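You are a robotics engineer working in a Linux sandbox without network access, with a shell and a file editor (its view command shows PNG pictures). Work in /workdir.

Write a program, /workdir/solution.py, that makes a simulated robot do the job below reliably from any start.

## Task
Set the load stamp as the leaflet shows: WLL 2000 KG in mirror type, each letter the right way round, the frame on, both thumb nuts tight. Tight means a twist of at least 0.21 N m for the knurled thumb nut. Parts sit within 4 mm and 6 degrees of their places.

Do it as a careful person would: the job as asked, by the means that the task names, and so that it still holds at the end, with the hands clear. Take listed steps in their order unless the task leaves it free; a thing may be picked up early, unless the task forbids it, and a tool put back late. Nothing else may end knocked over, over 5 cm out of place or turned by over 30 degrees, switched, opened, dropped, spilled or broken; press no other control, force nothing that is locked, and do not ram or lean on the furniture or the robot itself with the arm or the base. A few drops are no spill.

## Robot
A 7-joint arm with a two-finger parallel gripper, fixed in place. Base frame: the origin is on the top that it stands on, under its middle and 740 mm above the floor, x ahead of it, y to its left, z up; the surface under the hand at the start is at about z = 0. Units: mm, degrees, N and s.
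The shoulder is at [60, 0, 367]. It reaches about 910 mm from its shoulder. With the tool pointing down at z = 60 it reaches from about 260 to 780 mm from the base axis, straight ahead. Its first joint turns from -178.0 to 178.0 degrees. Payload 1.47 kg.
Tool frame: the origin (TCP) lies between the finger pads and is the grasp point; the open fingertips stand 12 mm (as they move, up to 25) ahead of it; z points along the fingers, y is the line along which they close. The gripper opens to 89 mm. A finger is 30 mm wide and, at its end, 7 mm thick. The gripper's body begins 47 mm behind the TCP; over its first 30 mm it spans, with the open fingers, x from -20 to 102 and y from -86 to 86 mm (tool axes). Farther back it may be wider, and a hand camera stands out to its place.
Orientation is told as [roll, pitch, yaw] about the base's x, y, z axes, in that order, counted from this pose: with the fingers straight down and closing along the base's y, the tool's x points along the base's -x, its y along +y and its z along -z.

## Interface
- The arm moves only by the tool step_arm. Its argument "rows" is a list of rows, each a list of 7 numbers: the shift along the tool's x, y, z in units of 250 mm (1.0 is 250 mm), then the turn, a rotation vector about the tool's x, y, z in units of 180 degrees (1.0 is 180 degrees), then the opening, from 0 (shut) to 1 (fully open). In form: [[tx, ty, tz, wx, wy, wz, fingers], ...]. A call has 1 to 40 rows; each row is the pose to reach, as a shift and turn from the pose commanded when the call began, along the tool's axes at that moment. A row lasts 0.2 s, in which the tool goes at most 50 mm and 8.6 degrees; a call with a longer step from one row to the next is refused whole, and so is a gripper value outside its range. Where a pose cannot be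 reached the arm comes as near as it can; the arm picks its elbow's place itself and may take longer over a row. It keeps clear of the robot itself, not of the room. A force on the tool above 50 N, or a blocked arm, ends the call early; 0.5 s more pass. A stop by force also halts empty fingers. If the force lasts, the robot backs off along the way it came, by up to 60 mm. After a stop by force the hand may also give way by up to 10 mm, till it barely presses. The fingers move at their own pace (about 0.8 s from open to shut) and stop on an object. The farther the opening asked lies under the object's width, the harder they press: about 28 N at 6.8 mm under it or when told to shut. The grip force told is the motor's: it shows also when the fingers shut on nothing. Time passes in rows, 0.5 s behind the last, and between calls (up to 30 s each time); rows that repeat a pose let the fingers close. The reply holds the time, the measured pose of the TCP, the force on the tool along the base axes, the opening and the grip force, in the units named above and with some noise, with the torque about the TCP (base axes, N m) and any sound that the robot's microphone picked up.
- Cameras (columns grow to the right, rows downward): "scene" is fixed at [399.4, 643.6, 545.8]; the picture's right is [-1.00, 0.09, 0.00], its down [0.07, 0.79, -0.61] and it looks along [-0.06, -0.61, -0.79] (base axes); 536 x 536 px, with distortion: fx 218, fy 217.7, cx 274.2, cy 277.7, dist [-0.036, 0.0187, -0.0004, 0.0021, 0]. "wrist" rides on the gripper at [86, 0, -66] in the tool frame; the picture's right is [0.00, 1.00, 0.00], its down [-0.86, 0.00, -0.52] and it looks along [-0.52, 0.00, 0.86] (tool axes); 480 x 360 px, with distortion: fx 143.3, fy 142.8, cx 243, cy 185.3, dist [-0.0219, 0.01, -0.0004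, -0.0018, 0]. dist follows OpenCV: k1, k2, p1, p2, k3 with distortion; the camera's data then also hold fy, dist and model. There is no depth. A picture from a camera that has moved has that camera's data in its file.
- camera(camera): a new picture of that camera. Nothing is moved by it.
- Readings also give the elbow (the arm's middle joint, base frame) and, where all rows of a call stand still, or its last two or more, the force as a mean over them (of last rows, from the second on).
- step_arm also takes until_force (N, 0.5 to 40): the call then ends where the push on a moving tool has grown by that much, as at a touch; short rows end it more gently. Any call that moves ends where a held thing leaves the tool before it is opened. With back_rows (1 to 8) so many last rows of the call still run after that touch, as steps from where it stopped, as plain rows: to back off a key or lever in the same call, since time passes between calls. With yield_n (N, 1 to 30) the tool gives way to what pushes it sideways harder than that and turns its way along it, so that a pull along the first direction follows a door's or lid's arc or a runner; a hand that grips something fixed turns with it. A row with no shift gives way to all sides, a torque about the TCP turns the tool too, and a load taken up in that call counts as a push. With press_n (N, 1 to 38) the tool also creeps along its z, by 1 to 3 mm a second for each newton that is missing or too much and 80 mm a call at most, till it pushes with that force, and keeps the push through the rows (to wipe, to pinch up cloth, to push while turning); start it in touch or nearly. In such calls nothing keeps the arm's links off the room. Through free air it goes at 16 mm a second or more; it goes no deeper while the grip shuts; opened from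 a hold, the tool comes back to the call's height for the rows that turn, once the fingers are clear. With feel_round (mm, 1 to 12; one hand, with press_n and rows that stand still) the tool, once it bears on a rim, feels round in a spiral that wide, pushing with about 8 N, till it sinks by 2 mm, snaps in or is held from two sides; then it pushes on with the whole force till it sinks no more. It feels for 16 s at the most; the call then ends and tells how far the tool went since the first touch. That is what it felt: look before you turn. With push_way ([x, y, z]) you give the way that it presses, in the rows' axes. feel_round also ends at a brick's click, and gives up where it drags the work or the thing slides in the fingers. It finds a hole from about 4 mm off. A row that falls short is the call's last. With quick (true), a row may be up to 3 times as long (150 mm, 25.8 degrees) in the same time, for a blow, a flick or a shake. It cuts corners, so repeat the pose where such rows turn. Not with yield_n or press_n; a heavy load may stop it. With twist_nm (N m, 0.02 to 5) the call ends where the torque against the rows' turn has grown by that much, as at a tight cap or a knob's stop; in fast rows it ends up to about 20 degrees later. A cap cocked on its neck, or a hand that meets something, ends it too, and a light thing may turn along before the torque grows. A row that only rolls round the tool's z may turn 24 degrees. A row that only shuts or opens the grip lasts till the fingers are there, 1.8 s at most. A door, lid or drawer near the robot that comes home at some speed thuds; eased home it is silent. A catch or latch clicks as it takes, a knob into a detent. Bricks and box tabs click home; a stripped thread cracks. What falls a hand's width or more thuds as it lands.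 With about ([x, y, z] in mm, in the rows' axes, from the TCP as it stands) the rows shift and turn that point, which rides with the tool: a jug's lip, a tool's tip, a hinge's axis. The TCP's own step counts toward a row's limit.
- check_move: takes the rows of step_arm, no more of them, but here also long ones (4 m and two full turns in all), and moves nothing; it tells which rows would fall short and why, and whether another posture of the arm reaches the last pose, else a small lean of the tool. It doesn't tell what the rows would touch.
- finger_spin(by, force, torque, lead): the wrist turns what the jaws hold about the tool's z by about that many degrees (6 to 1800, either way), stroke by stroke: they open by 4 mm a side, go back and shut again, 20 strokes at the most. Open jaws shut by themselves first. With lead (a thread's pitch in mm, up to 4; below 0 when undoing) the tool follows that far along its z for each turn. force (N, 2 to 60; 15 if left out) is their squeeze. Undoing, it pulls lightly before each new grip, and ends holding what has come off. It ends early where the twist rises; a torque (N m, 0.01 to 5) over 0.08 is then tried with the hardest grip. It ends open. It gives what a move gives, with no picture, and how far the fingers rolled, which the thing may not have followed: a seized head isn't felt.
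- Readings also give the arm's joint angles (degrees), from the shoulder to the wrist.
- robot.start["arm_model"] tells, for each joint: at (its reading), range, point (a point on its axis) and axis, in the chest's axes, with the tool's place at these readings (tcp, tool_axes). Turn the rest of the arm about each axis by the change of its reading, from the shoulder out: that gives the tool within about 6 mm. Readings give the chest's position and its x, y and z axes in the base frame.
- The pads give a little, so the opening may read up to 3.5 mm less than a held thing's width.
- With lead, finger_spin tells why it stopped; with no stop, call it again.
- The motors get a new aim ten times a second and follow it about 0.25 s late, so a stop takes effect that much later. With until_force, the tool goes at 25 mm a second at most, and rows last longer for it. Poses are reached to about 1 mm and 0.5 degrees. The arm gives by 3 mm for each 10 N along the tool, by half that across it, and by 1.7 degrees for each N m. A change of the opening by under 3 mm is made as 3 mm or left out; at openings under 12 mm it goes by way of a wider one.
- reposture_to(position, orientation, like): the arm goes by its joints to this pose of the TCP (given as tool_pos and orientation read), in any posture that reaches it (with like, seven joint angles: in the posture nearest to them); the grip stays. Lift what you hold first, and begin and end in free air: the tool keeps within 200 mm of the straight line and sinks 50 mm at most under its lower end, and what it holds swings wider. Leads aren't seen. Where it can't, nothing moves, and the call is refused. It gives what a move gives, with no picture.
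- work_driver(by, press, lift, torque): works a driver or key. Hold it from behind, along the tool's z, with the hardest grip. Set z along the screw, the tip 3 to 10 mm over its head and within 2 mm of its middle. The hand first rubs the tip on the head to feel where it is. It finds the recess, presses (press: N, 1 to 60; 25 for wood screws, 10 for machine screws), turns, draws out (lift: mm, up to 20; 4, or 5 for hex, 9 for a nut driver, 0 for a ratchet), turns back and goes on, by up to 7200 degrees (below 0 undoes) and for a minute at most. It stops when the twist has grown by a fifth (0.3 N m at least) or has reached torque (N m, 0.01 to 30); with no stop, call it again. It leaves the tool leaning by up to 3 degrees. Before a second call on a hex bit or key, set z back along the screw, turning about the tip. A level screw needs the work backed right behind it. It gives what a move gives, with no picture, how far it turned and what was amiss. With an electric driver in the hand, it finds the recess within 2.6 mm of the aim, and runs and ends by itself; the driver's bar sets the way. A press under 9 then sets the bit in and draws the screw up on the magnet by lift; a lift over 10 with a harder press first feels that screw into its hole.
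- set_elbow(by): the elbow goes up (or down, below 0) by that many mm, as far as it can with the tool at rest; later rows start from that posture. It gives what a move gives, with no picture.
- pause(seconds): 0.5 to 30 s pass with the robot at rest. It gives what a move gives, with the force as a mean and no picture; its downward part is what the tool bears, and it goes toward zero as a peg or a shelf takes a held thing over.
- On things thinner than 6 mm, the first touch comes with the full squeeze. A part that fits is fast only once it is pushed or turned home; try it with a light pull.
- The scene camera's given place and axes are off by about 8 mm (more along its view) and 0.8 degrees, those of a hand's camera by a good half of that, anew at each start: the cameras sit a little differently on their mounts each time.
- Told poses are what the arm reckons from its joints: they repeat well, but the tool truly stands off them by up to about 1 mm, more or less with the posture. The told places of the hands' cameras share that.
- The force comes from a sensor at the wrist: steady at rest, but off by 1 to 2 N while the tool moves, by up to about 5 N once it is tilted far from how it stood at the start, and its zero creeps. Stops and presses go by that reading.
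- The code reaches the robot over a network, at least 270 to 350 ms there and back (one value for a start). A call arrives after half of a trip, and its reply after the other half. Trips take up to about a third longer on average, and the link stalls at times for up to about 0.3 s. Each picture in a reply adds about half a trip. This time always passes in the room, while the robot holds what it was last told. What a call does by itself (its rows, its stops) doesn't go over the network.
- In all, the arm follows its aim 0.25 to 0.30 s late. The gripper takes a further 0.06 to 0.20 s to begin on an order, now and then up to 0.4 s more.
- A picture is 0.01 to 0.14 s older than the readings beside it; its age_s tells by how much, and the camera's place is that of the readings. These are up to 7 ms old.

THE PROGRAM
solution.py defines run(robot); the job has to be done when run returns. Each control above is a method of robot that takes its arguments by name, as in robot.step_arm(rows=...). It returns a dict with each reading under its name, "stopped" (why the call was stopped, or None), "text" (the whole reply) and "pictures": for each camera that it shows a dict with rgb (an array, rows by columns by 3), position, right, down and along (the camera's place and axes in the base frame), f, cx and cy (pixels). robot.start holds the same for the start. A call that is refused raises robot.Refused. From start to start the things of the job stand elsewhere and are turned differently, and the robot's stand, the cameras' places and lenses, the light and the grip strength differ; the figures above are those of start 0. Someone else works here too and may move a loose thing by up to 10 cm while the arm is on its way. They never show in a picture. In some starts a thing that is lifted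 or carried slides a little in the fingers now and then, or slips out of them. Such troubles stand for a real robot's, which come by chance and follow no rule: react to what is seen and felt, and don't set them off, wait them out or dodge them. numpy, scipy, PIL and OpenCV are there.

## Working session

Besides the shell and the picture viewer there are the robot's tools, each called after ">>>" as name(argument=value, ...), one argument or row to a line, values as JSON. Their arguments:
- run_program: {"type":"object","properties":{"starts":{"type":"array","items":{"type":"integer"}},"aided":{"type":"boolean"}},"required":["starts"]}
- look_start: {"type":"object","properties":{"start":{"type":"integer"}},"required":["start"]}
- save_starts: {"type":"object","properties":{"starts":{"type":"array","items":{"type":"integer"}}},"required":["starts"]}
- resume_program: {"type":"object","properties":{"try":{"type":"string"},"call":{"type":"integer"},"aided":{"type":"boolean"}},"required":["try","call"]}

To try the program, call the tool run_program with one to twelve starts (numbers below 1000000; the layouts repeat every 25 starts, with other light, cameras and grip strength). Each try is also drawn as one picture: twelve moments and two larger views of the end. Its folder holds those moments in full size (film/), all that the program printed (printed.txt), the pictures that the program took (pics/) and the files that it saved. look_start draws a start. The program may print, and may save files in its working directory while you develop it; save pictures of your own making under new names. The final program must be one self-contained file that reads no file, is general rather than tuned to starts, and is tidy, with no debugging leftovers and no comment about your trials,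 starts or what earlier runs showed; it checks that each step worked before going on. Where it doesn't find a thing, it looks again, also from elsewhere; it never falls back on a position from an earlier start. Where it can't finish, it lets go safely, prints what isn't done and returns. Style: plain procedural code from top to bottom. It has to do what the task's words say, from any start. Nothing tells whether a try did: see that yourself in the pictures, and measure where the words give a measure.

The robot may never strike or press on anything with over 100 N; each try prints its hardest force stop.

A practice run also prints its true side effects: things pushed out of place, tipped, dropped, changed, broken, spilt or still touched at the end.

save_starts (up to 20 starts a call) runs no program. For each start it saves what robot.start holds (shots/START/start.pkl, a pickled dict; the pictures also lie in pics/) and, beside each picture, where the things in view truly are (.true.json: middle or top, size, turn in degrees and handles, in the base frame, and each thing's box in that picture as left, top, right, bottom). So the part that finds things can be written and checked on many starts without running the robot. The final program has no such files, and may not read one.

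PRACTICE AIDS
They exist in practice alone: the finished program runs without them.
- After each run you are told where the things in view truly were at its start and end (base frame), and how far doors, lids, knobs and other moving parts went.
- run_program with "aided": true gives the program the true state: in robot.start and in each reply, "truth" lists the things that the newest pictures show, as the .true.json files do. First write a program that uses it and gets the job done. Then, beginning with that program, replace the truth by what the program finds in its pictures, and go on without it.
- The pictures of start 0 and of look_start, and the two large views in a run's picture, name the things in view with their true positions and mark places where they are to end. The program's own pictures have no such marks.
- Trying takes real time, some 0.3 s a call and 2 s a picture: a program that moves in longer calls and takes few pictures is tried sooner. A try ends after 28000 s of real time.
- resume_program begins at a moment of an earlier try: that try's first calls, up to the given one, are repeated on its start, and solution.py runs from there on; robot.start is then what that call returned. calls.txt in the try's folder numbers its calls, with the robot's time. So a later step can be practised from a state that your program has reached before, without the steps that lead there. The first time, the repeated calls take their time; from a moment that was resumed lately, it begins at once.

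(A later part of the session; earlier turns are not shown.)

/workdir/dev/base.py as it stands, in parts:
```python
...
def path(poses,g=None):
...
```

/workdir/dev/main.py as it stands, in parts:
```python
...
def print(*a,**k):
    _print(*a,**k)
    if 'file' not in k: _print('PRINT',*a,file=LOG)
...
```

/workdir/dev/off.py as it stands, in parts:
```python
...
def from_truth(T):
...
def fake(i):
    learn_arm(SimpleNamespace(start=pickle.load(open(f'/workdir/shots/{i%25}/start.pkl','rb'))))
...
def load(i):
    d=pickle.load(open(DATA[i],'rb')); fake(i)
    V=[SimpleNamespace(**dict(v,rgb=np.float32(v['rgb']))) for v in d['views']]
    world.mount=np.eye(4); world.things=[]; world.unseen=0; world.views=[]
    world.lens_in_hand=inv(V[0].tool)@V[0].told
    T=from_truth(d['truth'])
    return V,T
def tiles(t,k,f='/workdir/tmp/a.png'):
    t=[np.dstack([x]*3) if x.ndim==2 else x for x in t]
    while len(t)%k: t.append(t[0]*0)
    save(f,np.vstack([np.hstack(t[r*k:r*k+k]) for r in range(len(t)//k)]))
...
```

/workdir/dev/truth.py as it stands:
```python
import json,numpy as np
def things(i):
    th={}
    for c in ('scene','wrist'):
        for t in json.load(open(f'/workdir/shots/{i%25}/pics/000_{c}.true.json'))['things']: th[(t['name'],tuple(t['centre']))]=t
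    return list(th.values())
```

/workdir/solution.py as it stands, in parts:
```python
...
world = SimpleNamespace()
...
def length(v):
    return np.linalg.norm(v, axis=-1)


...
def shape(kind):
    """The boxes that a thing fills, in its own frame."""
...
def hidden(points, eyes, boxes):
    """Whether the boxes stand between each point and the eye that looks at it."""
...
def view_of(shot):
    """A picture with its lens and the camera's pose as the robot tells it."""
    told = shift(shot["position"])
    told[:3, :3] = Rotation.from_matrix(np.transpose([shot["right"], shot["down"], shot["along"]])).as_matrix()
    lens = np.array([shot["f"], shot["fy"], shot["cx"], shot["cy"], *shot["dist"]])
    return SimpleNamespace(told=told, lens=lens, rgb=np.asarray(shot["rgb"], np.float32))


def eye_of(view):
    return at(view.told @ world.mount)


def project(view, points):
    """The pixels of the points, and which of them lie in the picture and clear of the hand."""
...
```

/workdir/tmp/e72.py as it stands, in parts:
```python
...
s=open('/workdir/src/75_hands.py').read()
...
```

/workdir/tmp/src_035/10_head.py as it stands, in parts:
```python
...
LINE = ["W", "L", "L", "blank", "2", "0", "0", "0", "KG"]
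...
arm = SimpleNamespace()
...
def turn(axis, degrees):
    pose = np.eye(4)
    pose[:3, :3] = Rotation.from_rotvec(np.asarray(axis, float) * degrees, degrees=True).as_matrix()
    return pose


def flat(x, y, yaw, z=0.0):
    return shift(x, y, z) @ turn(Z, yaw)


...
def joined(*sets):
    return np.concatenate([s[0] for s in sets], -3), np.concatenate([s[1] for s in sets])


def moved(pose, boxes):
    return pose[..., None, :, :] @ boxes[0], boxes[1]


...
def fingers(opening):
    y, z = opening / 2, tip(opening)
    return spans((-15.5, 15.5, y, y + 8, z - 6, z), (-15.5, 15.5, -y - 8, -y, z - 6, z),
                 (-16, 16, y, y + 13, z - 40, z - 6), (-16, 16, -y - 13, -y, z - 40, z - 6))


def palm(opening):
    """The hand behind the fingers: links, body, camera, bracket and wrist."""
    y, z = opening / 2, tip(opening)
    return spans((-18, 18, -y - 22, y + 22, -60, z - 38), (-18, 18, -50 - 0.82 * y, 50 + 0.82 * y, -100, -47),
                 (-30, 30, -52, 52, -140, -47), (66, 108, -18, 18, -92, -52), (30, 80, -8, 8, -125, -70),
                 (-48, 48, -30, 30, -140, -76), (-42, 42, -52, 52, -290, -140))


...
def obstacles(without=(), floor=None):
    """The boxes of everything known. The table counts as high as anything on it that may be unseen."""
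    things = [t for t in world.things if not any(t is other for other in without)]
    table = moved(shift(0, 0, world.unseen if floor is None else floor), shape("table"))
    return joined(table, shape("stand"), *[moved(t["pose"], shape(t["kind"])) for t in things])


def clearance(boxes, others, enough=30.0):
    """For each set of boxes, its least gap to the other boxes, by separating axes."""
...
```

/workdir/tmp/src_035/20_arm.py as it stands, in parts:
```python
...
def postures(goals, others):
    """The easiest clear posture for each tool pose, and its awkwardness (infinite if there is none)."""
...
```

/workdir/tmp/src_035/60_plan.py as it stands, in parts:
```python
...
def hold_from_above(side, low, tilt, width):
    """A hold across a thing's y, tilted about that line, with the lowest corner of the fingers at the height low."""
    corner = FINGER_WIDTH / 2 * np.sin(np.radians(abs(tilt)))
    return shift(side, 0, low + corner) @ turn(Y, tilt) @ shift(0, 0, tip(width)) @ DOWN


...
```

```bash
cd /workdir && cat src/80_job.py
```

```text
# ---------------------------------------------------------------- setting the line

def on_holder(x, z):
    return world.holder["pose"] @ shift(x, 0, z)


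def along_holder(pose):
    return at(inv(world.holder["pose"]) @ pose)[0]


def slot(n):
    """How far along the holder the middle of the line's nth block belongs."""
    return POCKET_END - sum(WIDTH[kind] for kind in LINE[:n]) - WIDTH[LINE[n]] / 2


def move_holder(pose):
    """Takes a new pose for the holder, and so for all that is set on it."""
    change = pose @ inv(world.holder["pose"])
    for thing in world.things:
        if thing.get("set") or thing is world.holder:
            thing["pose"] = change @ thing["pose"]


def holder_face():
    """What shows the holder's place: its own top, or the frame once that covers it."""
    return world.frame if world.frame.get("set") else world.holder


def holder_stays():
    """Whether a new picture shows the holder where it was."""
    view, face = snap(), holder_face()
    which, pixels, normals = find_edges(view, face, 3, obstacles([face], 0))
    expected = project(view, apply(face["pose"], outline(face["kind"])[0][which]))[0]
    agreeing = abs(((pixels - expected) * normals).sum(1)) < 1.3
    return agreeing.sum() > max(15, 0.6 * len(which))


def measure_holder():
    """Looks at the holder from both ends, after seeking it from higher up if it is not where it was."""
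    face = holder_face()
    for _ in range(3):
        before, views = face["pose"], look_down(world.holder["pose"], [(-90, 0), (90, 0)], 190)
        agreeing = fit_edges([face], views, (8, 4, 2, 1.5), (3, 3, 0, 0, 0, 2))
        change, face["pose"] = face["pose"] @ inv(before), before
        if agreeing > 110:
            return move_holder(change @ world.holder["pose"])
        views = look_down(world.holder["pose"], [(-120, 0), (120, 0)], 330)
        found, share = match_patches("stamp" if face is world.frame else "holder", views, at(before), 200, HOLDER_TOP)
        move_holder(found if share > 0.4 else world.holder["pose"])
    raise Trouble("the holder is not to be seen")


def in_pocket(block):
    """Whether a block stands square in the pocket, the right way round."""
    pose = inv(world.holder["pose"]) @ block["pose"]
    turned = min(abs(yaw_of(pose)), 180 - abs(yaw_of(pose)) if block["kind"] in SYMMETRIC else 180)
    return turned < 8 and lean_of(pose) < 6 and (abs(at(pose) - POCKET_FLOOR * Z) < (POCKET_END, 2.5, 3)).all()


def clear_holder(may_stay):
    """Takes away the loose parts that have fallen onto the holder, but for one that may stay."""
    for _ in range(6):
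        room = moved(world.holder["pose"], spans((-150, 150, -27, 27, POCKET_FLOOR, 100)))
        parts = [part for part in known(*WIDTH, "nut") if not part.get("set") and not may_stay(part)
                 and clearance(moved(part["pose"], solid(part["kind"])), room)[0] < -1]
        if not parts:
            return
        if not any(map(shift_part, parts)):
            drag(parts[0])
    raise Trouble("something lies on the holder")


def carry_over(x, z, yaw=0, joints=None):
    """Takes the held thing over a place on the holder and makes sure that the holder is there; tells the place."""
    travel(on_holder(x, z + 65) @ turn(Z, yaw) @ arm.hold, joints)
    if not holder_stays():
        measure_holder()
        travel(on_holder(x, z + 65) @ turn(Z, yaw) @ arm.hold, joints)
    return on_holder(x, z) @ turn(Z, yaw)


def leave_in_pocket(spiral):
    """Lets the held block go in the pocket, feeling it in if it bears high. In doubt, it is looked at."""
    block = arm.held
    doubt = not feel_into(on_holder(0, POCKET_FLOOR), 3.5, 8, spiral)
    release(on_holder(along_holder(block["pose"]), POCKET_FLOOR))
    move(shift(0, 0, 55) @ arm.aim)
    if doubt:
        confirm(block)


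def bring_block(kind, x):
    """Lets a block into the pocket at x, where there is room for the fingers."""
    block = take_part(kind, lambda block: setting_grasp(block, on_holder(x, POCKET_FLOOR)))
    if lower_onto(carry_over(x, POCKET_FLOOR), expected=11) > 19:
        raise Trouble(f"something is in the way of the {kind}")
    leave_in_pocket(3)
    return block


def bring_last_block(kind, x):
    """Stands the block on the holder's end, takes it anew by its rear, slides it up to the line and presses it in."""
    stage = -POCKET_END - 11
    block = take_part(kind, lambda block: setting_grasp(block, on_holder(stage, HOLDER_TOP)))
    if lower_onto(carry_over(stage, HOLDER_TOP)) > 14:
        raise Trouble(f"something is in the way of the {kind}")
    release(on_holder(stage, HOLDER_TOP))
    hold = shift(-5, 0, 11 + tip(BODY)) @ shift(-at(arm.hold)) @ arm.hold
    move(block["pose"] @ hold)
    arm.width = grip(0)
    arm.held, arm.hold = block, hold
    move(shift(0, 0, 2) @ arm.aim)
    touch(on_holder(x + 8, HOLDER_TOP + 2) @ hold, 2.5, 15)
    touch(shift(0, 0, POCKET_FLOOR - HOLDER_TOP - 5) @ arm.aim, 5, 5)
    leave_in_pocket(2)
    return block


def push_home(block, x):
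    """Pushes a block along the pocket with the shut fingers; tells whether it met the one before it at x."""
    half = WIDTH[block["kind"]] / 2
    start = max(along_holder(block["pose"]) - 8, half - POCKET_END - 3.5)
    behind = shift(-half - FINGER_WIDTH / 2, 0, HOLDER_TOP + 2.5 + tip(0))
    hands = np.array([behind @ DOWN, behind @ turn(Z, 180) @ DOWN])
    best, joints = easiest(on_holder(start, 0) @ hands)
    hand, closed = hands[best], False
    grip(0)
    travel(on_holder(start, 35) @ hand, joints)
    if touch(on_holder(start, 0) @ hand, 6, 2, pace=6) <= 2:
        closed = abs(touch(on_holder(x + 5, 0) @ hand, 4, 7.5) - 5) < 2.5
        block["pose"] = on_holder(x if closed else along_holder(arm.pose @ inv(hand)), POCKET_FLOOR)
    back = shift(-(8 if closed else 2) * world.holder["pose"][:3, 0]) @ arm.aim
    move(back, shift(0, 0, 60) @ back)
    return closed


def add_block(n):
    """Adds the nth block to the line, closed up to the one before it, and checks it."""
    kind, x, last = LINE[n], slot(n), n == len(LINE) - 1
    search(kind)
    clear_holder(lambda part: part["kind"] == kind and in_pocket(part))
    block = max(filter(in_pocket, loose(kind)), key=lambda part: along_holder(part["pose"]), default=None)
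    block = block or (bring_last_block(kind, x) if last else bring_block(kind, x - GAP))
    closed = last or push_home(block, x)
    grip(WIDE)
    if not (closed and (kind == "blank" or is_there(block))):
        measure_holder()
        block = look_again(block)
        if not (block and block["kind"] == kind and in_pocket(block) and abs(along_holder(block["pose"]) - x) < 3):
            raise Trouble(f"the {kind} is not in its place")
    block.update(pose=on_holder(x, POCKET_FLOOR), set=True)
    world.line.append(block)


def set_block(n):
    """Sets the line up to its nth block. If that keeps failing with no block lost, the one before it is set anew."""
    if world.attempt % 4 == 3 and world.line and not lacking(LINE[n]):
        look_again(world.line[-1])
    for k in range(len(world.line), n + 1):
        add_block(k)


# ---------------------------------------------------------------- the frame

def measure_frame(pose, reaches, give, rolls=(0,)):
    """Fits the frame, from this pose on, to pictures of its ends from both sides; tells whether they show it."""
    views = [view for x, y in ((-80, -70), (-80, 70), (80, 70), (80, -70))
             for view in look(at(pose @ shift(x, 0, 0)), at(pose @ shift(x, y, 0)) + 150 * Z)]
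    fits = [{"kind": "frame", "pose": pose @ turn(X, roll)} for roll in rolls]
    for fit in fits:
        fit["score"] = fit_edges([fit], views, reaches, give)
    world.frame.update(best_first(fits)[0])
    return world.frame["score"] > 150


def find_frame():
    """Finds the frame, however it lies: first round the place where it was, then in a wider ring."""
    frame, views, reaches = world.frame, [], (20, 14, 10, 6, 4, 2, 1.5)
    around = shift(at(frame["pose"])[:2], 0)
    for spots in ([(0, 0)], [(-170, -170), (170, -170), (170, 170), (-170, 170)]):
        views += look_down(around, spots, 330)
        pose, share = match_patches("frame", views, at(around), 300, REST_TOP, range(0, 180, 3))
        if share > 0.3 and measure_frame(shift(0, 0, 16) @ pose, reaches, (9, 9, 12, 4, 4, 5), (0, -50, 50)):
            sunk = -apply(frame["pose"], oblong(146, FRAME_WIDTH / 2, 0))[:, 2].min()
            frame["pose"] = shift(0, 0, max(0, sunk)) @ frame["pose"]
            world.things.append(frame)
            return frame
    raise Trouble("the frame is not to be found")


def frame_offsets():
    """How far the frame's holes are from their seats at the most: sideways and in height."""
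    holes = apply(inv(on_holder(0, FRAME_SEAT)) @ world.frame["pose"], [(STUD_AT, 0, 0), (-STUD_AT, 0, 0)])
    offsets = abs(holes) - STUD_AT * X
    return length(offsets[:, :2]).max(), offsets[:, 2].max()


def frame_is_seated():
    """Whether new pictures show the frame lying flat on the holder, over the studs."""
    forget(world.frame)
    grip(WIDE)
    if not measure_frame(on_holder(0, FRAME_SEAT), (6, 4, 2, 1.5), (2, 2, 4, 0, 2, 1)) or max(frame_offsets()) > 3:
        return False
    world.frame.update(pose=on_holder(0, FRAME_SEAT), set=True)
    world.things.append(world.frame)
    return True


def press_frame_down():
    """Presses on both ends of the frame with the shut fingers, between the window and the stud."""
    grip(0)
    for x in (108, -108):
        goals = on_holder(x, FRAME_SEAT + FRAME_THICK + tip(0)) @ np.array([turn(Z, 90), turn(Z, -90)]) @ DOWN
        best, joints = easiest(goals)
        travel(shift(0, 0, 60) @ goals[best], joints)
        touch(shift(0, 0, -4) @ goals[best], 10, 5)
        move(shift(0, 0, 60) @ goals[best])


def measure_frame_in_hand():
    """Finds from a new picture how far the frame has slid and tipped between the fingers."""
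    frame, views, axes = arm.held, [snap()], shift(-at(arm.pose)) @ arm.pose
    agreeing = fit_edges([frame], views, (20, 14, 9, 5, 2, 1.5), (6, 0, 4, 0, 5, 0), axes)
    if max(agreeing, fit_edges([dict(frame)], views, (2, 1.5), (1, 1, 1, 0, 1, 0.3), axes)) < 20:
        raise Trouble("the frame does not sit square in the fingers")
    arm.hold = inv(frame["pose"]) @ arm.pose


def frame_grasps(width, rails, rolls):
    """Grasps across the whole frame or one of its rails, the best first. The tips may go right down to the table."""
    tilts, sides, lows = (0, -15, 15, -25, 25), (0, -15, 15, -35, 35), (-5.7, -2.7, 0)
    options = list(itertools.product(rails, rolls, (0, 180), tilts, sides, lows))
    holds = np.array([shift(0, rail, 0) @ turn(X, roll) @ turn(Z, flip) @ hold_from_above(side, low, tilt, width)
                      for rail, roll, flip, tilt, side, low in options])
    costs = np.array([(abs(roll) + abs(tilt) + abs(side)) / 6 + low for _, roll, _, tilt, side, low in options])
    return best_grasps(world.frame, holds, width, costs, np.arange(len(holds)) // 3, sink=1.7)


def take_frame():
    """Takes the frame across its width; where there is no room for that, it is first shifted by a rail, or dragged."""
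    rail = (FRAME_WIDTH - RAIL) / 2
    for _ in range(3):
        grasps = frame_grasps(FRAME_WIDTH, [0], [0])
        if grasps:
            return pick_up(world.frame, grasps[0])
        grasps = frame_grasps(RAIL, (-rail, rail), (0, -20, 20, -40, 40))
        if grasps:
            pick_up(world.frame, grasps[0], 4)
            put_aside()
        else:
            drag(world.frame)
    raise Trouble("the fingers cannot get at the frame")


def lower_frame():
    """Lowers the held frame over the studs and the line, and lets it go once it is down."""
    seat, joints = either_way_round(on_holder(0, FRAME_SEAT))
    travel(shift(0, 0, 60) @ seat @ arm.hold, joints)
    measure_frame_in_hand()
    for along, yaw in ((0, 0), (0, 0.4), (0, -0.4), (1.5, 0), (-1.5, 0), (0, 0.9), (0, -0.9)):
        aimed = seat @ flat(along, 0, yaw)
        move(shift(0, 0, 34) @ aimed @ arm.hold, rest=1, until_force=15)
        measure_frame_in_hand()
        move(shift(0, 0, 26) @ aimed @ arm.hold, rest=1, until_force=6)
        touch(aimed @ arm.hold, 4, 25)
        if feel_into(seat, 7, 8, 2):
            touch(shift(0, 0, -height_over(seat) - 1) @ arm.aim, 5, 9)
            release(seat)
            return move(shift(0, 0, 70) @ arm.aim)
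    raise Trouble("the frame does not go onto the studs")


def put_frame_on():
    """Puts the frame over the studs, unless it is on them, and checks that it is seated."""
    grip(WIDE)
    if not known("frame"):
        find_frame()
    aside, above = frame_offsets()
    if aside > 60:
        measure_holder()
    if aside > 3 or above > STUD_TOP - FRAME_SEAT - 3:
        take_frame()
        lower_frame()
    if not frame_is_seated():
        press_frame_down()
        if not frame_is_seated():
            raise Trouble("the frame is not seated")


# ---------------------------------------------------------------- the nuts

def over_stud(x, z, hold):
    """The easiest clear turn for a nut in this hold to sit on the stud, and the arm's posture for it."""
    goals = np.array([on_holder(x, z) @ turn(Z, yaw) @ hold for yaw in range(0, 360, 30)])
    room = hand_room(goals, NUT_WIDTH, NUT_WIDTH + 12, obstacles(known("nut"), 0))
    best, joints = easiest(goals, np.where(room > 1, 0, np.inf))
    return 30 * best, joints


def put_nut_on(x):
    """Lets a nut down over the stud at x, to where the thread begins."""
    nut = take_part("nut", nut_grasp)
    place = carry_over(x, THREAD_TOP, *over_stud(x, THREAD_TOP, arm.hold))
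    lower_onto(place, expected=11)
    if not feel_into(place, 4, 6, 4):
        raise Trouble("the nut does not go onto the stud")
    release(place)
    move(shift(0, 0, 50) @ arm.aim)
    return nut


def come_over_nut(x, hold, opening):
    """Brings the open hand over the stud at x; tells the tool's pose for this hold on a nut that is down."""
    yaw, joints = over_stud(x, NUT_SEAT, hold)
    goal = on_holder(x, NUT_SEAT) @ turn(Z, yaw) @ hold
    grip(opening)
    travel(shift(0, 0, 45) @ goal, joints)
    return goal


def stands_twist(twist):
    """Turns the gripped nut slowly; tells whether the reading of the twist rose as far as this."""
    move(arm.aim @ turn(Z, 15), spin=0.5, twist_nm=max(0.05, twist - arm.reply["torque"][2]))
    return "torque" in (arm.reply["stopped"] or "")


def run_nut_down(nut, x):
    """Turns the nut on till it resists, then tries it with a firm grip; tells whether it stood that twist."""
    goal = come_over_nut(x, hold_from_above(0, HUB_HEIGHT, 0, NUT_WIDTH), NUT_WIDTH + 12)
    for margin in np.linspace(0.075, 0.025, 11):
        blocked = touch(flat(*at(goal)[:2], yaw_of(arm.aim @ DOWN), at(goal)[2]) @ DOWN, 6, 3, pace=5) > 3
        idle = arm.reply["torque"][2]
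        gripped = not blocked and abs(grip(0) - NUT_WIDTH) < 3.5
        stood = gripped and nut.get("resists") and stands_twist(idle + TIGHT + margin)
        if gripped and not stood:
            reply = arm.robot.finger_spin(by=720, force=25, torque=TIGHT + 0.06, lead=NUT_PITCH)
            nut["resists"] = bool(note(reply, True)["stopped"])
        grip(NUT_WIDTH + 12)
        if stood or not gripped:
            break
    move(shift(0, 0, 45) @ arm.aim)
    if not gripped:
        forget(nut)
    return stood


def nut_is_down(x):
    """Whether the fingertips, on both sides of the stud, feel the nut's head as low as it sits on the frame."""
    opening = STUD_WIDTH + 7
    goal = come_over_nut(x, hold_from_above(0, NUT_HEIGHT, 0, opening), opening)
    height = touch(shift(0, 0, -6) @ goal, 4, 8) - 6
    move(shift(0, 0, 45) @ goal)
    return abs(height) < 2.5


def fasten(x):
    """Puts a nut on the stud at x, unless one is there, and tightens it."""
    def on_stud(nut):
        return length((at(nut["pose"]) - at(on_holder(x, 0)))[:2]) < 6 and lean_of(nut["pose"]) < 15

    if not any(map(on_stud, known("nut"))):
        search("nut")
    clear_holder(on_stud)
    nut = next(filter(on_stud, known("nut")), None) or put_nut_on(x)
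    nut["set"] = True
    grip(WIDE)
    measure_holder()
    if not run_nut_down(nut, x):
        raise Trouble("the nut does not come tight")
    if not nut_is_down(x):
        raise Trouble("the nut is not down on the frame")


# ---------------------------------------------------------------- the job

STEPS = [("finding the parts", survey),
         *[(f"setting block {n + 1} ({kind})", set_block, n) for n, kind in enumerate(LINE)],
         ("putting the frame on", put_frame_on),
         ("tightening the first nut", fasten, STUD_AT),
         ("tightening the second nut", fasten, -STUD_AT),
         ("trying the first nut again", fasten, STUD_AT)]


def insist(name, step, *arguments):
    """Does a step; after a trouble it frees the hand and begins the step again. Tells whether the step was done."""
    for world.attempt in range(16):
        try:
            if world.attempt:
                let_go()
            step(*arguments)
            return True
        except Exception as trouble:
            print(f"Trouble in {name}: {trouble}.")
    return False


def run(robot):
    learn_arm(robot)
    world.lens_in_hand = inv(arm.pose) @ view_of(robot.start["pictures"]["wrist"]).told
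    left = list(STEPS)
    while left and insist(*left[0]):
        left.pop(0)
    if not insist("clearing the hand", let_go) and arm.held:
        with contextlib.suppress(Trouble):
            set_down_here()
    if left:
        print("Not done: " + ", ".join(name for name, *_ in left) + ".")
    else:
        print("The stamp is set and both nuts are tight.")
```

```bash
cd /workdir && cat build.sh dev/log.py dev/main.py dev/off.py dev/chaos.py dev/chaos.json dev/resume.txt; cat src/40_large.py; cat tmp/lg.sh tmp/ln.sh
```

```text
#!/bin/bash
cd /workdir; cat src/*.py "$@" > solution.py; python3 -m py_compile solution.py && wc -l solution.py

# ---- dev only: logging
import pickle, time
np.set_printoptions(suppress=True,precision=2,linewidth=170)
KIND={'letter w block':'W','letter l block':'L','blank block':'blank','figure two block':'2','zero block':'0','kilogram block':'KG','figure four block':'4','letter t block':'T','knurled thumb nut':'nut','clamp frame':'frame','type holder':'holder','frame rest':'rest','type board':'board','leaflet':'leaflet'}
LOG=open('log.txt','w',buffering=1); CALLS=[0]
def log(*a): print(*a,file=LOG)
class Logged:
    def __init__(s,r): s.r=r; s.truth=r.start.get('truth')
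    def __getattr__(s,n):
        f=getattr(s.r,n)
        if n in('start','Refused'): return f
        def call(**k):
            import sys
            who=[]; fr=sys._getframe(1)
            while fr and len(who)<4: who.append(fr.f_code.co_name); fr=fr.f_back
            try: r=f(**k)
            except s.r.Refused as e:
                CALLS[0]+=1; log(CALLS[0],n,'REFUSED',e); raise
            CALLS[0]+=1
            a={x:y for x,y in k.items() if x not in('rows','position','orientation','like')}
            if 'tool_pos' in r:
                H=world.holder['pose'] if hasattr(world,'holder') else np.eye(4)
                P=shift(r['tool_pos']); P[:3,:3]=Rotation.from_euler('xyz',r['orientation'],degrees=True).as_matrix(); P=inv(H)@P
                F=np.array(r.get('mean force',r['wrist_force']))@H[:3,:3]; T=np.array(r['torque'])@H[:3,:3]
                extra=[l for l in r['text'].split('\n') if l.split(':')[0] not in('t','tool_pos','orientation','wrist_force','mean force','torque','opening','grip_force','joint angles','elbow','chest position','chest axes',"joints allow a turn about the tool's z of") and l.strip()]
                log(CALLS[0],f"t{r['t']:.0f}",'<'.join(who[::1][:3]),n if n!='step_arm' else len(k['rows']),a or '','uvz',at(P).round(1),'rpy',Rotation.from_matrix(P[:3,:3]).as_euler('xyz',degrees=True).round(1),'F',F.round(1),'T',T.round(2),'op',r['opening'],'|',' / '.join(extra)[:330])
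            else: log(CALLS[0],'<'.join(who[:3]),n,a)
            if r.get('truth'): s.truth=r['truth']
            return r
        return call
def checkpoint(tag):
    pickle.dump((dict(vars(world)),{k:v for k,v in vars(arm).items() if k not in('robot','reply')}),open(f'state_{tag}.pkl','wb')); log('CHECKPOINT',tag,'call',CALLS[0])
def restore(robot,f):
    w,a=pickle.load(open(f,'rb')); world.rounds=0; world.used=[]; world.count={'block':11,'nut':2}; world.line=[t for t in w['things'] if t.get('set') and t['kind'] in WIDTH]; vars(world).update(w); arm.failed=[]; vars(arm).update(a); arm.robot=robot; note(robot.start)
def truth(*ks):
    H=world.holder['pose']
    for t in arm.robot.truth or []:
        if KIND[t['name']] in ks: log('   TRUE',KIND[t['name']],apply(inv(H),[t['centre']])[0].round(1),'yaw',round((t['yaw']-yaw_of(H)+180)%360-180),'tilt',t['tilt'],t['foot_top_z'],{k:v for k,v in t.items() if k not in('name','centre','yaw','tilt','foot_top_z','size','box')} )
_mf=measure_frame
def measure_frame(*a):
    r=_mf(*a); p=inv(world.holder['pose'])@world.frame['pose']; log('  ## frame rpy',Rotation.from_matrix(p[:3,:3]).as_euler('xyz',degrees=True).round(1),'offs',np.round(frame_offsets(),1)); truth('frame'); return r
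_insp=inspect
def inspect(s,p,e=None):
    r=_insp(s,p,e)
    if hasattr(world,'table'):
        H=world.holder['pose']
        for t in arm.robot.truth or []:
            if KIND[t['name']] not in LARGE and length(np.subtract(t['centre'],p)[:2])<25: log('   TRUE',KIND[t['name']],apply(inv(H),[t['centre']])[0].round(1),'yaw',round((t['yaw']-yaw_of(H)+180)%360-180),'tilt',t['tilt'],t['foot_top_z'], 'found mid',r and apply(inv(H),[middle_of(r)])[0].round(1))
    return r
RESUME=None
try: RESUME=open('/workdir/dev/resume.txt').read().split() or None
except FileNotFoundError: pass
def spy(name,show):
    f=globals()[name]
    def g(*a,**k):
        t0=time.process_time(); r=f(*a,**k); log('  ##',name,show(r,*a,**k),f'{time.process_time()-t0:.1f}s'); return r
    globals()[name]=g
def rel(P): p=inv(world.holder['pose'])@P; return f"uvz{at(p).round(1)} yaw{yaw_of(p):.0f} lean{lean_of(p):.0f}"
def desc(t): return t and f"{t['kind']} {rel(t['pose'])} s{t.get('score',0):.0f}"
spy('inspect',lambda r,s,p,e=None:f"{s} {apply(inv(world.holder['pose']),[p])[0].round()} -> {desc(r)}")
spy('read_part',lambda r,*a:desc(r))
spy('is_there',lambda r,t:f"{desc(t)} {r}")
spy('fit_edges',lambda r,T,V,reaches,*a,**k:f"{r} {len(V)}v "+(desc(T[0]) if T and T[0]['kind']!='holder' else str(at(T[0]['pose']).round(2))+f" {yaw_of(T[0]['pose']):.2f}") if T else '')
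_fit=fit_edges
def fit_edges(T,*a,**k):
    return (_fit if T and T[0]['kind'] not in (*WIDTH,'nut') else _fit.__closure__[0].cell_contents)(T,*a,**k)
_agree=agreement
def agreement(kind,poses,clues,shifts=np.zeros((1,2))):
    r=_agree(kind,poses,clues,shifts)
    if len(shifts)==289: log('  ## agreement',kind,r.max(1).round(),shifts[r[0].argmax()])
    return r
spy('plan_shift',lambda r,b:f"{desc(b)} -> "+(f"w{r[0]['width']:.0f} cost{r[0]['cost']:.1f} tilt{lean_of(b['pose']@r[0]['hold'],-Z):.0f} to {rel(r[1])} tilt{lean_of(r[1]@r[0]['hold'],-Z):.0f}" if r else 'None'))
spy('setting_grasp',lambda r,b,p:f"{desc(b)} -> "+(f"cost{r['cost']:.1f} side{at(r['hold'])[0]}" if r else 'None'))
spy('holder_stays',lambda r:r); spy('try_travel',lambda r,*a:r) if 0 else 0; spy('feel_into',lambda r,*a:r)
spy('drag',lambda r,t:desc(t))
spy('height_over',lambda r,p:f"{r:.1f}")
spy('touch',lambda r,*a,**k:f"{r:.1f}")
_print=print
def print(*a,**k):
    _print(*a,**k)
    if 'file' not in k: _print('PRINT',*a,file=LOG)
_snap=snap; VIEWS=[]
def snap():
    v=_snap(); VIEWS.append((CALLS[0],v.told,v.lens,v.gap,cv2.imencode('.png',v.rgb.astype(np.uint8))[1]))
    if arm.held: truth(arm.held['kind']); log('   HELD',desc(arm.held))
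    return v
def insist(name, step, *arguments):
    for attempt in range(12):
        world.attempt=attempt
        try:
            if attempt: let_go()
            step(*arguments); return True
        except Exception as trouble:
            print(f"Trouble in {name}: {trouble}.")
            if not isinstance(trouble,Trouble):
                import traceback; log(traceback.format_exc())
            if hasattr(world,'holder'): checkpoint(f'T{CALLS[0]}')
            if attempt>=9: return False
def run(robot):
    robot=Logged(robot); first=0
    if RESUME: restore(robot,f'/workdir/runs/{RESUME[0]}/state_{RESUME[1]}.pkl'); first=int(RESUME[-1])
    else: learn_arm(robot); world.lens_in_hand = inv(arm.pose) @ view_of(robot.start["pictures"]["wrist"]).told
    try:
        for k,step in list(enumerate(STEPS))[first:]:
            if k: checkpoint(k)
            log('STEP',k,step[0])
            if not insist(*step): print('GAVE UP'); break
            truth(*KIND.values()) if k in (9,13) and step[0]!='toss' else truth(LINE[k-1] if 0<k<9 else 'frame' if k==10 else 'nut') if k else [log('   KNOWN',desc(t)) for t in world.things]
        else: print('DONE')
        insist('clearing',let_go)
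    finally: [pickle.dump(VIEWS[k:k+60],open(f'views_{k}.pkl','wb')) for k in range(0,len(VIEWS),60)]
import glob,pickle,sys,time
sys.path.insert(0,'/workdir/dev')
for f in sorted(glob.glob('/workdir/src/*.py')): exec(compile(open(f).read(),f,'exec'))
from truth import things as true_things
np.set_printoptions(suppress=True,precision=2,linewidth=170)
KIND={'letter w block':'W','letter l block':'L','blank block':'blank','figure two block':'2','zero block':'0','kilogram block':'KG','figure four block':'4','letter t block':'T','knurled thumb nut':'nut','clamp frame':'frame','type holder':'holder','frame rest':'rest','type board':'board','leaflet':'leaflet'}
def from_truth(T):
    out=[]
    for t in T:
        k=KIND[t['name']]; P=flat(*t['centre'][:2],t['yaw'],t['foot_top_z'][0])
        if k=='holder': P=P@shift(0,-49.4,0)
        out.append(dict(kind=k,pose=P,tilt=t['tilt'],true=t))
    H=[t for t in out if t['kind']=='holder'][0]['pose']
    if not any(t['kind']=='leaflet' for t in out): out.append(dict(kind='leaflet',pose=H@shift(20,300,0),tilt=0))
    return out
def fake(i):
    learn_arm(SimpleNamespace(start=pickle.load(open(f'/workdir/shots/{i%25}/start.pkl','rb'))))
DATA={int(f.split('start')[1].split('/')[0]):f for f in sorted(glob.glob('/workdir/runs/01[234]_start*/data.pkl'))}
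def save(f,im): cv2.imwrite(f,np.ascontiguousarray(np.clip(im,0,255).astype(np.uint8)[...,::-1]) if im.ndim==3 else np.clip(im,0,255).astype(np.uint8))
def load(i):
    d=pickle.load(open(DATA[i],'rb')); fake(i)
    V=[SimpleNamespace(**dict(v,rgb=np.float32(v['rgb']))) for v in d['views']]
    world.mount=np.eye(4); world.things=[]; world.unseen=0; world.views=[]
    world.lens_in_hand=inv(V[0].tool)@V[0].told
    T=from_truth(d['truth'])
    return V,T
def tiles(t,k,f='/workdir/tmp/a.png'):
    t=[np.dstack([x]*3) if x.ndim==2 else x for x in t]
    while len(t)%k: t.append(t[0]*0)
    save(f,np.vstack([np.hstack(t[r*k:r*k+k]) for r in range(len(t)//k)]))
def of(T,k): return [t for t in T if t['kind']==k]
def err(P,T,k):
    e=min([inv(t['pose'])@P for t in of(T,k)],key=lambda e:length(at(e)[:2])); return np.r_[at(e)[:2],(yaw_of(e)+90)%180-90].round(1)
def big(i):
    V,T=load(i)
    hi=[v for v in V if v.tag=='high']; mid=[v for v in V if v.tag in('high','mid')]
    c=np.mean([eye_of(v) for v in hi],0)
    _,rgb,seen=mosaic(hi,c*[1,1,0],400,8); ch=chroma(rgb)[seen]; world.wood=np.median(ch[ch[:,1]<np.median(ch[:,1])+0.05],0)
    H,s=match_patches('holder',hi,c,500,22); F,f=match_patches('frame',hi,at(H),400,26,range(0,180,3))
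    y=round(yaw_of(H))
    L,l=match_patches('leaflet',mid,at(H@shift(0,300,0)),160,0,range(y-16,y+17,2))
    B=[match_patches('board',mid,at(H@shift(u,0,0)),160,9,range(y-45,y+46,2))[0] for u in(-300,300)]
    world.things=[dict(kind='holder',pose=H),dict(kind='frame',pose=shift(0,0,21)@F),dict(kind='leaflet',pose=L)]+[dict(kind='board',pose=b) for b in B]
    return V,T
def ready(i):
    V,T=load(i); c=pickle.load(open(f'/workdir/tmp/cal{i}.pkl','rb')); world.mount,world.things,world.wood=c['mount'],c['things'],c['wood']
    for t in T: t['views']=[v for v in V if v.tag==('close',t.get('true',{}).get('name'),tuple(t.get('true',{}).get('centre',())))]
    return V,T
def state(run,k):
    fake(int(run.split('start')[1]))
    w,a=pickle.load(open(f'/workdir/runs/{run}/state_{k}.pkl','rb')); world.rounds=0; world.used=[]; world.count={'block':11,'nut':2}; world.line=[t for t in w['things'] if t.get('set') and t['kind'] in WIDTH]; vars(world).update(w); vars(arm).update(a); arm.reply={'opening':arm.opening}
    return {c:SimpleNamespace(told=t,lens=l,gap=g,rgb=np.float32(cv2.imdecode(r,1))) for f in glob.glob(f'/workdir/runs/{run}/views_*.pkl') for c,t,l,g,r in pickle.load(open(f,'rb'))}
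def rel(P): p=inv(world.holder['pose'])@P; return f"uvz{at(p).round(1)} yaw{yaw_of(p):.0f} lean{lean_of(p):.0f}"
def desc(t): return t and f"{t['kind']} {rel(t['pose'])} s{t.get('score',0):.0f}"
# ---- dev only: deliberate drops to practise recovery
import json
import os
NUM=int(os.getcwd().split('start')[-1]) if 'start' in os.getcwd() else 0
DROPS=json.load(open('/workdir/dev/chaos.json')).get(str(NUM//1000),{}); RNG=[None]
def fumble(goal,lo):
    k=arm.held['kind']
    if RNG[0] is None: RNG[0]=np.random.default_rng(int(abs(world.mount[0,3])*1e4))
    rng=RNG[0]
    if DROPS.get(k,0)>0 and rng.random()<DROPS[k]:
        DROPS[k]-=1
        a=rng.uniform(0,2*np.pi); d=rng.uniform(0,lo); p=shift(d*np.cos(a),d*np.sin(a),15)@goal
        if k=='frame' or rng.random()<0.4: p=shift(rng.uniform(0,1)*(at(goal)-at(arm.pose))*[1,1,0]+[0,0,25])@arm.pose
        travel(p)
        arm.opening=arm.width+8; held,arm.held=arm.held,None
        move(shift(*rng.uniform(-12,12,2),0)@p@turn(Z,rng.uniform(-5,5)),pace=6); grip(0); arm.held=held
        raise Trouble(f'CHAOS dropped the {k}')
_carry=carry_over
def carry_over(x,z,yaw=0,joints=None):
    fumble(on_holder(x,z+65)@turn(Z,yaw)@arm.hold,30); return _carry(x,z,yaw,joints)
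_lower=lower_frame
def lower_frame():
    fumble(shift(0,0,60)@either_way_round(on_holder(0,FRAME_SEAT))[0]@arm.hold,0); return _lower()
def toss():
    take_part('nut',nut_grasp); log('UPRIGHT NUT TAKEN'); snap(); DROPS['nut']=1
    try: fumble(on_holder(RNG[0].uniform(-140,140) if RNG[0] else 100,90)@turn(Z,over_stud(129,35,arm.hold)[0])@arm.hold,40)
    except Trouble: let_go()
if DROPS.get('toss'): STEPS=STEPS[:1]+[('toss',toss)]*DROPS['toss']
{"1":{"toss":4},"2":{"W":1,"L":2,"blank":1,"2":1,"0":2,"KG":1,"nut":2,"frame":1}}

# ---------------------------------------------------------------- finding the large things

# Colours as log(green / red) and log(blue / red), counted from the colour of the table.
COLOURS = {"wood": (0, 0), "grey": (0.12, 0.37), "green": (0.56, 0.55), "red": (-0.38, -0.34), "paper": (0.12, 0.22)}
TOP_COLOUR = {"frame": "green", "holder": "grey", "board": "grey", "leaflet": "paper"}

# What each large thing shows from above: patches (colour, weight, x0, x1, y0, y1), later ones on top.
PATCHES = {
    "frame": [("green", -1, -165, 165, -40, 40), ("green", 1.5, -146, 146, -23, 23), ("green", -1, -90, 90, -12, 12)],
    "holder": [("grey", -1, -165, 165, -45, 45), ("grey", 1, -149, 149, -27, 27), ("red", 6, -8, 8, 60, 122)],
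    "stamp": [("green", -1, -165, 165, -40, 40), ("green", 1.5, -146, 146, -23, 23), ("green", -1, -90, 90, -12, 12),
              ("red", 6, -8, 8, 60, 122)],
    "board": [("grey", -1, -103, 103, -138, 130), ("grey", 0.4, -85, 85, -120, 111)],
    "leaflet": [("paper", -1, -235, 235, -121, -76), ("paper", 1, -210, 210, -96, -70)],
}


def chroma(rgb):
    logs = np.log(rgb + 4)
    return logs[..., 1:] - logs[..., :1]


def mosaic(views, middle, half, cell, cue=lambda view: view.rgb):
    """The views, or a cue in them, laid onto a level plane: its points, their values and which were seen."""
    ticks = np.arange(-half, half + cell / 2, cell, dtype=float)
    points = middle + np.dstack([*np.meshgrid(ticks, ticks), np.zeros((len(ticks),) * 2)])
    total, weights = 0, 1e-12
    for view in views:
        pixels, seen = project(view, points)
        blocked = np.uint8(hidden(points[::4, ::4], eye_of(view), tall_boxes()))
        seen &= cv2.resize(cv2.dilate(blocked, None), seen.shape) == 0
        weight = seen * (abs(unit(points - eye_of(view))[..., 2]) ** 3 * 300 / eye_of(view)[2]) ** 3
        total, weights = total + np.atleast_3d(sample(cue(view), pixels)) * weight[..., None], weights + weight
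    return points, np.float32(total / weights[..., None]), weights > 1e-3


def likeness(rgb, colour):
    """How nearly each pixel has the colour, from 0 (like the table or unlike) to 1."""
    tint, wanted = chroma(rgb) - world.wood, np.array(COLOURS[colour])
    part = np.clip(tint @ wanted / (wanted @ wanted), 0, 1.5)
    return np.clip(2 * part - 0.5, 0, 1) * np.clip(2 - length(tint - part[..., None] * wanted) / 0.09, 0, 1)


def match_patches(kind, views, around, half, height, yaws=range(0, 360, 3), cell=4):
    """The pose at which the thing's patches fit the views best, and the share of a perfect fit."""
    points, rgb, seen = mosaic(views, np.array([*around[:2], height]), half + 260, cell)
    maps = {colour: np.float32(likeness(rgb, colour) * seen) for colour, *_ in PATCHES[kind]}
    ticks = np.arange(-260, 261, cell)
    best = (-np.inf, None)
    for yaw in yaws:
        x, y = np.moveaxis(np.dstack(np.meshgrid(ticks, ticks)) @ turn(Z, yaw)[:2, :2], -1, 0)
        kernels = {colour: np.zeros(x.shape, np.float32) for colour in maps}
        for colour, weight, x0, x1, y0, y1 in PATCHES[kind]:
            kernels[colour][(x > x0) & (x < x1) & (y > y0) & (y < y1)] = weight
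        fit = sum(cv2.matchTemplate(maps[colour], kernels[colour], cv2.TM_CCORR) for colour in maps)
        share = fit.max() / sum(kernel.clip(0).sum() for kernel in kernels.values())
        if share > best[0]:
            place = points[tuple(np.add(np.unravel_index(fit.argmax(), fit.shape), len(ticks) // 2))]
            best = (share, flat(*place[:2], yaw))
    return best[1], best[0]

#!/bin/bash
# lg.sh run from-pattern lines
sed -n "/$2/,\$p" /workdir/runs/$1/log.txt | grep -v "snap<\|height_over" | sed "s/: the force on the tool.*//; s/, 'push_way[^}]*//; s/reposture_to//; s/try_travel<//; s/'until_force'/uf/; s/  */ /g; s/\[ /[/g" | cut -c1-${4:-210} | head -${3:-40}
#!/bin/bash
# ln.sh run fromline toline [width]
sed -n "$2,$3p" /workdir/runs/$1/log.txt | grep -v "snap<\|height_over" | sed "s/: the force on the tool.*//; s/, 'push_way[^}]*//; s/reposture_to//; s/try_travel<//; s/'until_force'/uf/; s/  */ /g; s/\[ /[/g; s/ \]/]/g; s/\. / /g; s/\.\]/]/g" | cut -c1-${4:-190}
```

```bash
cd /workdir && md5sum solution.py && mkdir -p tmp/src_035 && cp src/* tmp/src_035/ && cp solution.py tmp/solution_035.py; cat > tmp/u750.py <<'E'
import glob,json,cv2,numpy as np,sys
sys.path.insert(0,'/workdir/dev')
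from off import *
fake(0); world.mount=np.eye(4); world.things=[]
fs=sorted(glob.glob('/workdir/runs/035_start750/pics/*_wrist.json'),key=lambda f:int(f.split('/')[-1].split('_')[0]))
def V(f):
    d=json.load(open(f)); d['rgb']=cv2.imread(f[:-4]+'png')[...,::-1]; v=view_of(d); v.gap=0.3; return v
v=V('/workdir/runs/035_start750/pics/462_wrist.json')
g=np.array([(x,y,3) for x in range(0,200,1) for y in range(60,260,1)],float)
px,_=project(v,g); p=g[length(px-[154,196]).argmin()]; print(p)
out=[]
for f in fs:
    n=int(f.split('/')[-1].split('_')[0])
    if n<430 or n>1000: continue
    d=json.load(open(f)); e=np.array(d['position'])
    q=p+[0,-8,12]
    if not hidden(q,e,shape('stand')):
        v=V(f); u,s=project(v,q[None])
        if s[0]: out.append((length(e-q),n,v,u[0]))
out.sort(key=lambda o:o[0]); t=[]
for dist,n,v,u in out[:12]:
    print(n,round(dist),eye_of(v).round())
    c=cv2.getRectSubPix(v.rgb,(100,100),tuple(map(float,u))); c=cv2.resize(c,None,fx=4,fy=4,interpolation=cv2.INTER_CUBIC); c=255*(c.clip(0)/255)**0.6; c=np.ascontiguousarray(c); cv2.putText(c,str(n),(5,20),0,0.7,(255,255,0),2); t.append(c)
tiles(t,4)
E
python3 tmp/u750.py
```

```text
c6ffdecb2050ad75e03186ffb95dfe20  solution.py
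[ 60. 148.   3.]
482 234 [258. 174. 134.]
864 242 [264. 191. 134.]
868 318 [323. 178. 190.]
791 328 [312. 318. 127.]
866 385 [325. 358. 190.]
917 418 [ 358. -127.  136.]
549 423 [ 362. -130.  136.]
```

View /workdir/tmp/a.png

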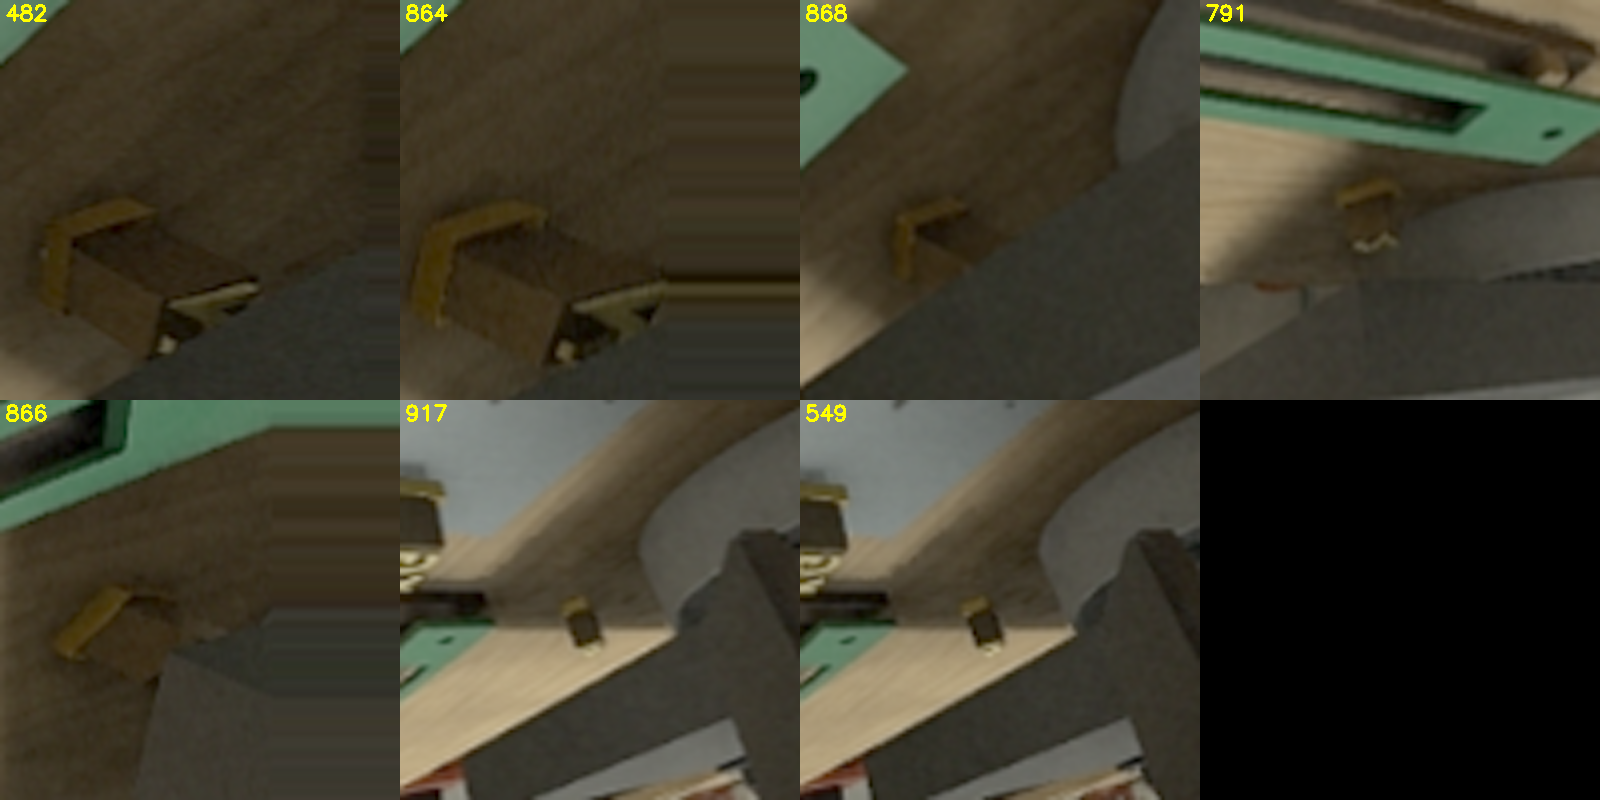

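```bash
cd /workdir && cat > tmp/u2.py <<'E'
import sys
sys.path.insert(0,'/workdir/dev')
from off import *
fake(0); world.mount=np.eye(4); world.things=[]; world.unseen=0
print(arm.limits.T, arm.points[0])
others=obstacles([],0)
for name,edge,out in (('left x=62',(62,220),90),('left x=110',(110,220),90),('left x=0',(0,220),90),('front y=150',(137,150),0),('front y=90',(137,90),0),('front y=-90',(137,-90),0),('right x=110',(110,-120),-90)):
    res=[]
    for tilt in (50,60,65,70,75,80,85):
        best=None
        for depth in range(-10,100,3):
            opts=list(itertools.product((-20,0,20),(0,180),(1,6,12,18)))
            goals=[]
            for dy,flip,low in opts:
                p=np.array(edge)-depth*turn(Z,out)[:2,0]
                goals.append(flat(*p,out+dy)@hold_from_above(0,low+1,tilt,22)@turn(Z,flip))
            goals=np.array(goals)
            room=clearance(moved(goals,joined(fingers(34),palm(34))),others)
            ok=room>1
            if ok.any():
                j,c=postures(goals[ok],others)
                if np.isfinite(c).any(): best=(depth,opts[np.flatnonzero(ok)[c.argmin()]],round(c.min(),1))
        res.append((tilt,best))
    print(name,res)
E
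python3 tmp/u2.py
```

```text
[[-175. -116. -175.   -3. -175.  -95. -175.]
 [ 175.  118.  175.  181.  175.  178.  175.]] [ 60.     0.03 367.2 ]
left x=62 [(50, (32, (0, 0, 1), np.float64(1.9))), (60, (44, (0, 0, 6), np.float64(1.9))), (65, (47, (0, 0, 6), np.float64(1.9))), (70, (53, (0, 0, 1), np.float64(1.9))), (75, (59, (0, 0, 6), np.float64(1.8))), (80, (62, (0, 0, 18), np.float64(1.8))), (85, None)]
left x=110 [(50, (32, (0, 0, 1), np.float64(1.9))), (60, (44, (0, 0, 1), np.float64(1.9))), (65, (47, (0, 0, 6), np.float64(1.8))), (70, (53, (0, 0, 6), np.float64(1.8))), (75, (59, (0, 0, 6), np.float64(1.9))), (80, (62, (0, 0, 18), np.float64(1.7))), (85, None)]
left x=0 [(50, (32, (0, 0, 1), np.float64(1.6))), (60, (44, (0, 0, 1), np.float64(1.6))), (65, (47, (0, 0, 1), np.float64(1.6))), (70, (53, (0, 0, 1), np.float64(1.5))), (75, (59, (0, 0, 6), np.float64(1.5))), (80, (62, (0, 0, 18), np.float64(1.6))), (85, None)]
front y=150 [(50, (32, (0, 0, 1), np.float64(1.0))), (60, (44, (0, 0, 1), np.float64(0.9))), (65, (47, (0, 0, 1), np.float64(0.9))), (70, (53, (0, 0, 6), np.float64(0.8))), (75, (59, (0, 0, 6), np.float64(0.8))), (80, (62, (0, 0, 18), np.float64(0.8))), (85, None)]
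front y=90 [(50, (32, (0, 0, 1), np.float64(0.9))), (60, (35, (0, 0, 1), np.float64(0.8))), (65, (35, (0, 0, 1), np.float64(0.7))), (70, (38, (0, 0, 1), np.float64(0.7))), (75, (38, (0, 0, 6), np.float64(0.8))), (80, (41, (0, 0, 18), np.float64(0.8))), (85, None)]
front y=-90 [(50, (32, (0, 0, 1), np.float64(0.9))), (60, (35, (0, 0, 1), np.float64(0.8))), (65, (41, (-20, 0, 1), np.float64(1.0))), (70, (44, (-20, 0, 1), np.float64(1.0))), (75, (44, (-20, 0, 6), np.float64(1.0))), (80, (47, (-20, 0, 18), np.float64(1.1))), (85, None)]
right x=110 [(50, (23, (20, 0, 1), np.float64(1.6))), (60, (23, (20, 0, 1), np.float64(1.6))), (65, (26, (20, 0, 1), np.float64(1.5))), (70, (26, (20, 0, 1), np.float64(1.5))), (75, (29, (20, 0, 6), np.float64(1.5))), (80, (29, (20, 0, 18), np.float64(1.6))), (85, None)]
```

```bash
cd /workdir && cat dev/truth.py | head -30; cat > tmp/u3.py <<'E'
import sys
sys.path.insert(0,'/workdir/dev')
from off import *
rng=np.random.default_rng(0); tot=np.zeros(3)
for i in range(25):
    T=from_truth(true_things(i))
    P=[np.array(t['true']['centre'][:2]) for t in T if t['kind'] in LINE+['nut']]
    a=rng.uniform(0,2*np.pi,(len(P),4000)); r=rng.uniform(40,100,a.shape)
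    q=np.array(P)[:,None]+np.dstack([np.cos(a),np.sin(a)])*r[...,None]
    depth=np.minimum(np.minimum(137-q[...,0],220-q[...,1]),q[...,1]+120); free=length(q)>128
    f=np.array([((depth>-10)&(depth<50)&free).mean(),((depth>=50)&free).mean(),len(P)]); tot+=f/25
    if f[0]>0.003: print(i,f.round(3))
print('mean share of moves ending shallow / deep under the plate',tot.round(4).tolist())
E
python3 tmp/u3.py
```

```text
import json,numpy as np
def things(i):
    th={}
    for c in ('scene','wrist'):
        for t in json.load(open(f'/workdir/shots/{i%25}/pics/000_{c}.true.json'))['things']: th[(t['name'],tuple(t['centre']))]=t
    return list(th.values())
0 [ 0.03  0.01 11.  ]
1 [ 0.02  0.   11.  ]
2 [ 0.  0. 11.]
3 [ 0.01  0.   11.  ]
5 [ 0.02  0.   11.  ]
7 [ 0.02  0.   11.  ]
9 [ 0.01  0.   11.  ]
10 [ 0.01  0.   11.  ]
11 [ 0.01  0.   11.  ]
12 [ 0.01  0.   11.  ]
13 [ 0.  0. 11.]
19 [ 0.01  0.   11.  ]
20 [ 0.01  0.   11.  ]
23 [ 0.03  0.   11.  ]
mean share of moves ending shallow / deep under the plate [0.008, 0.0004, 11.0]
```

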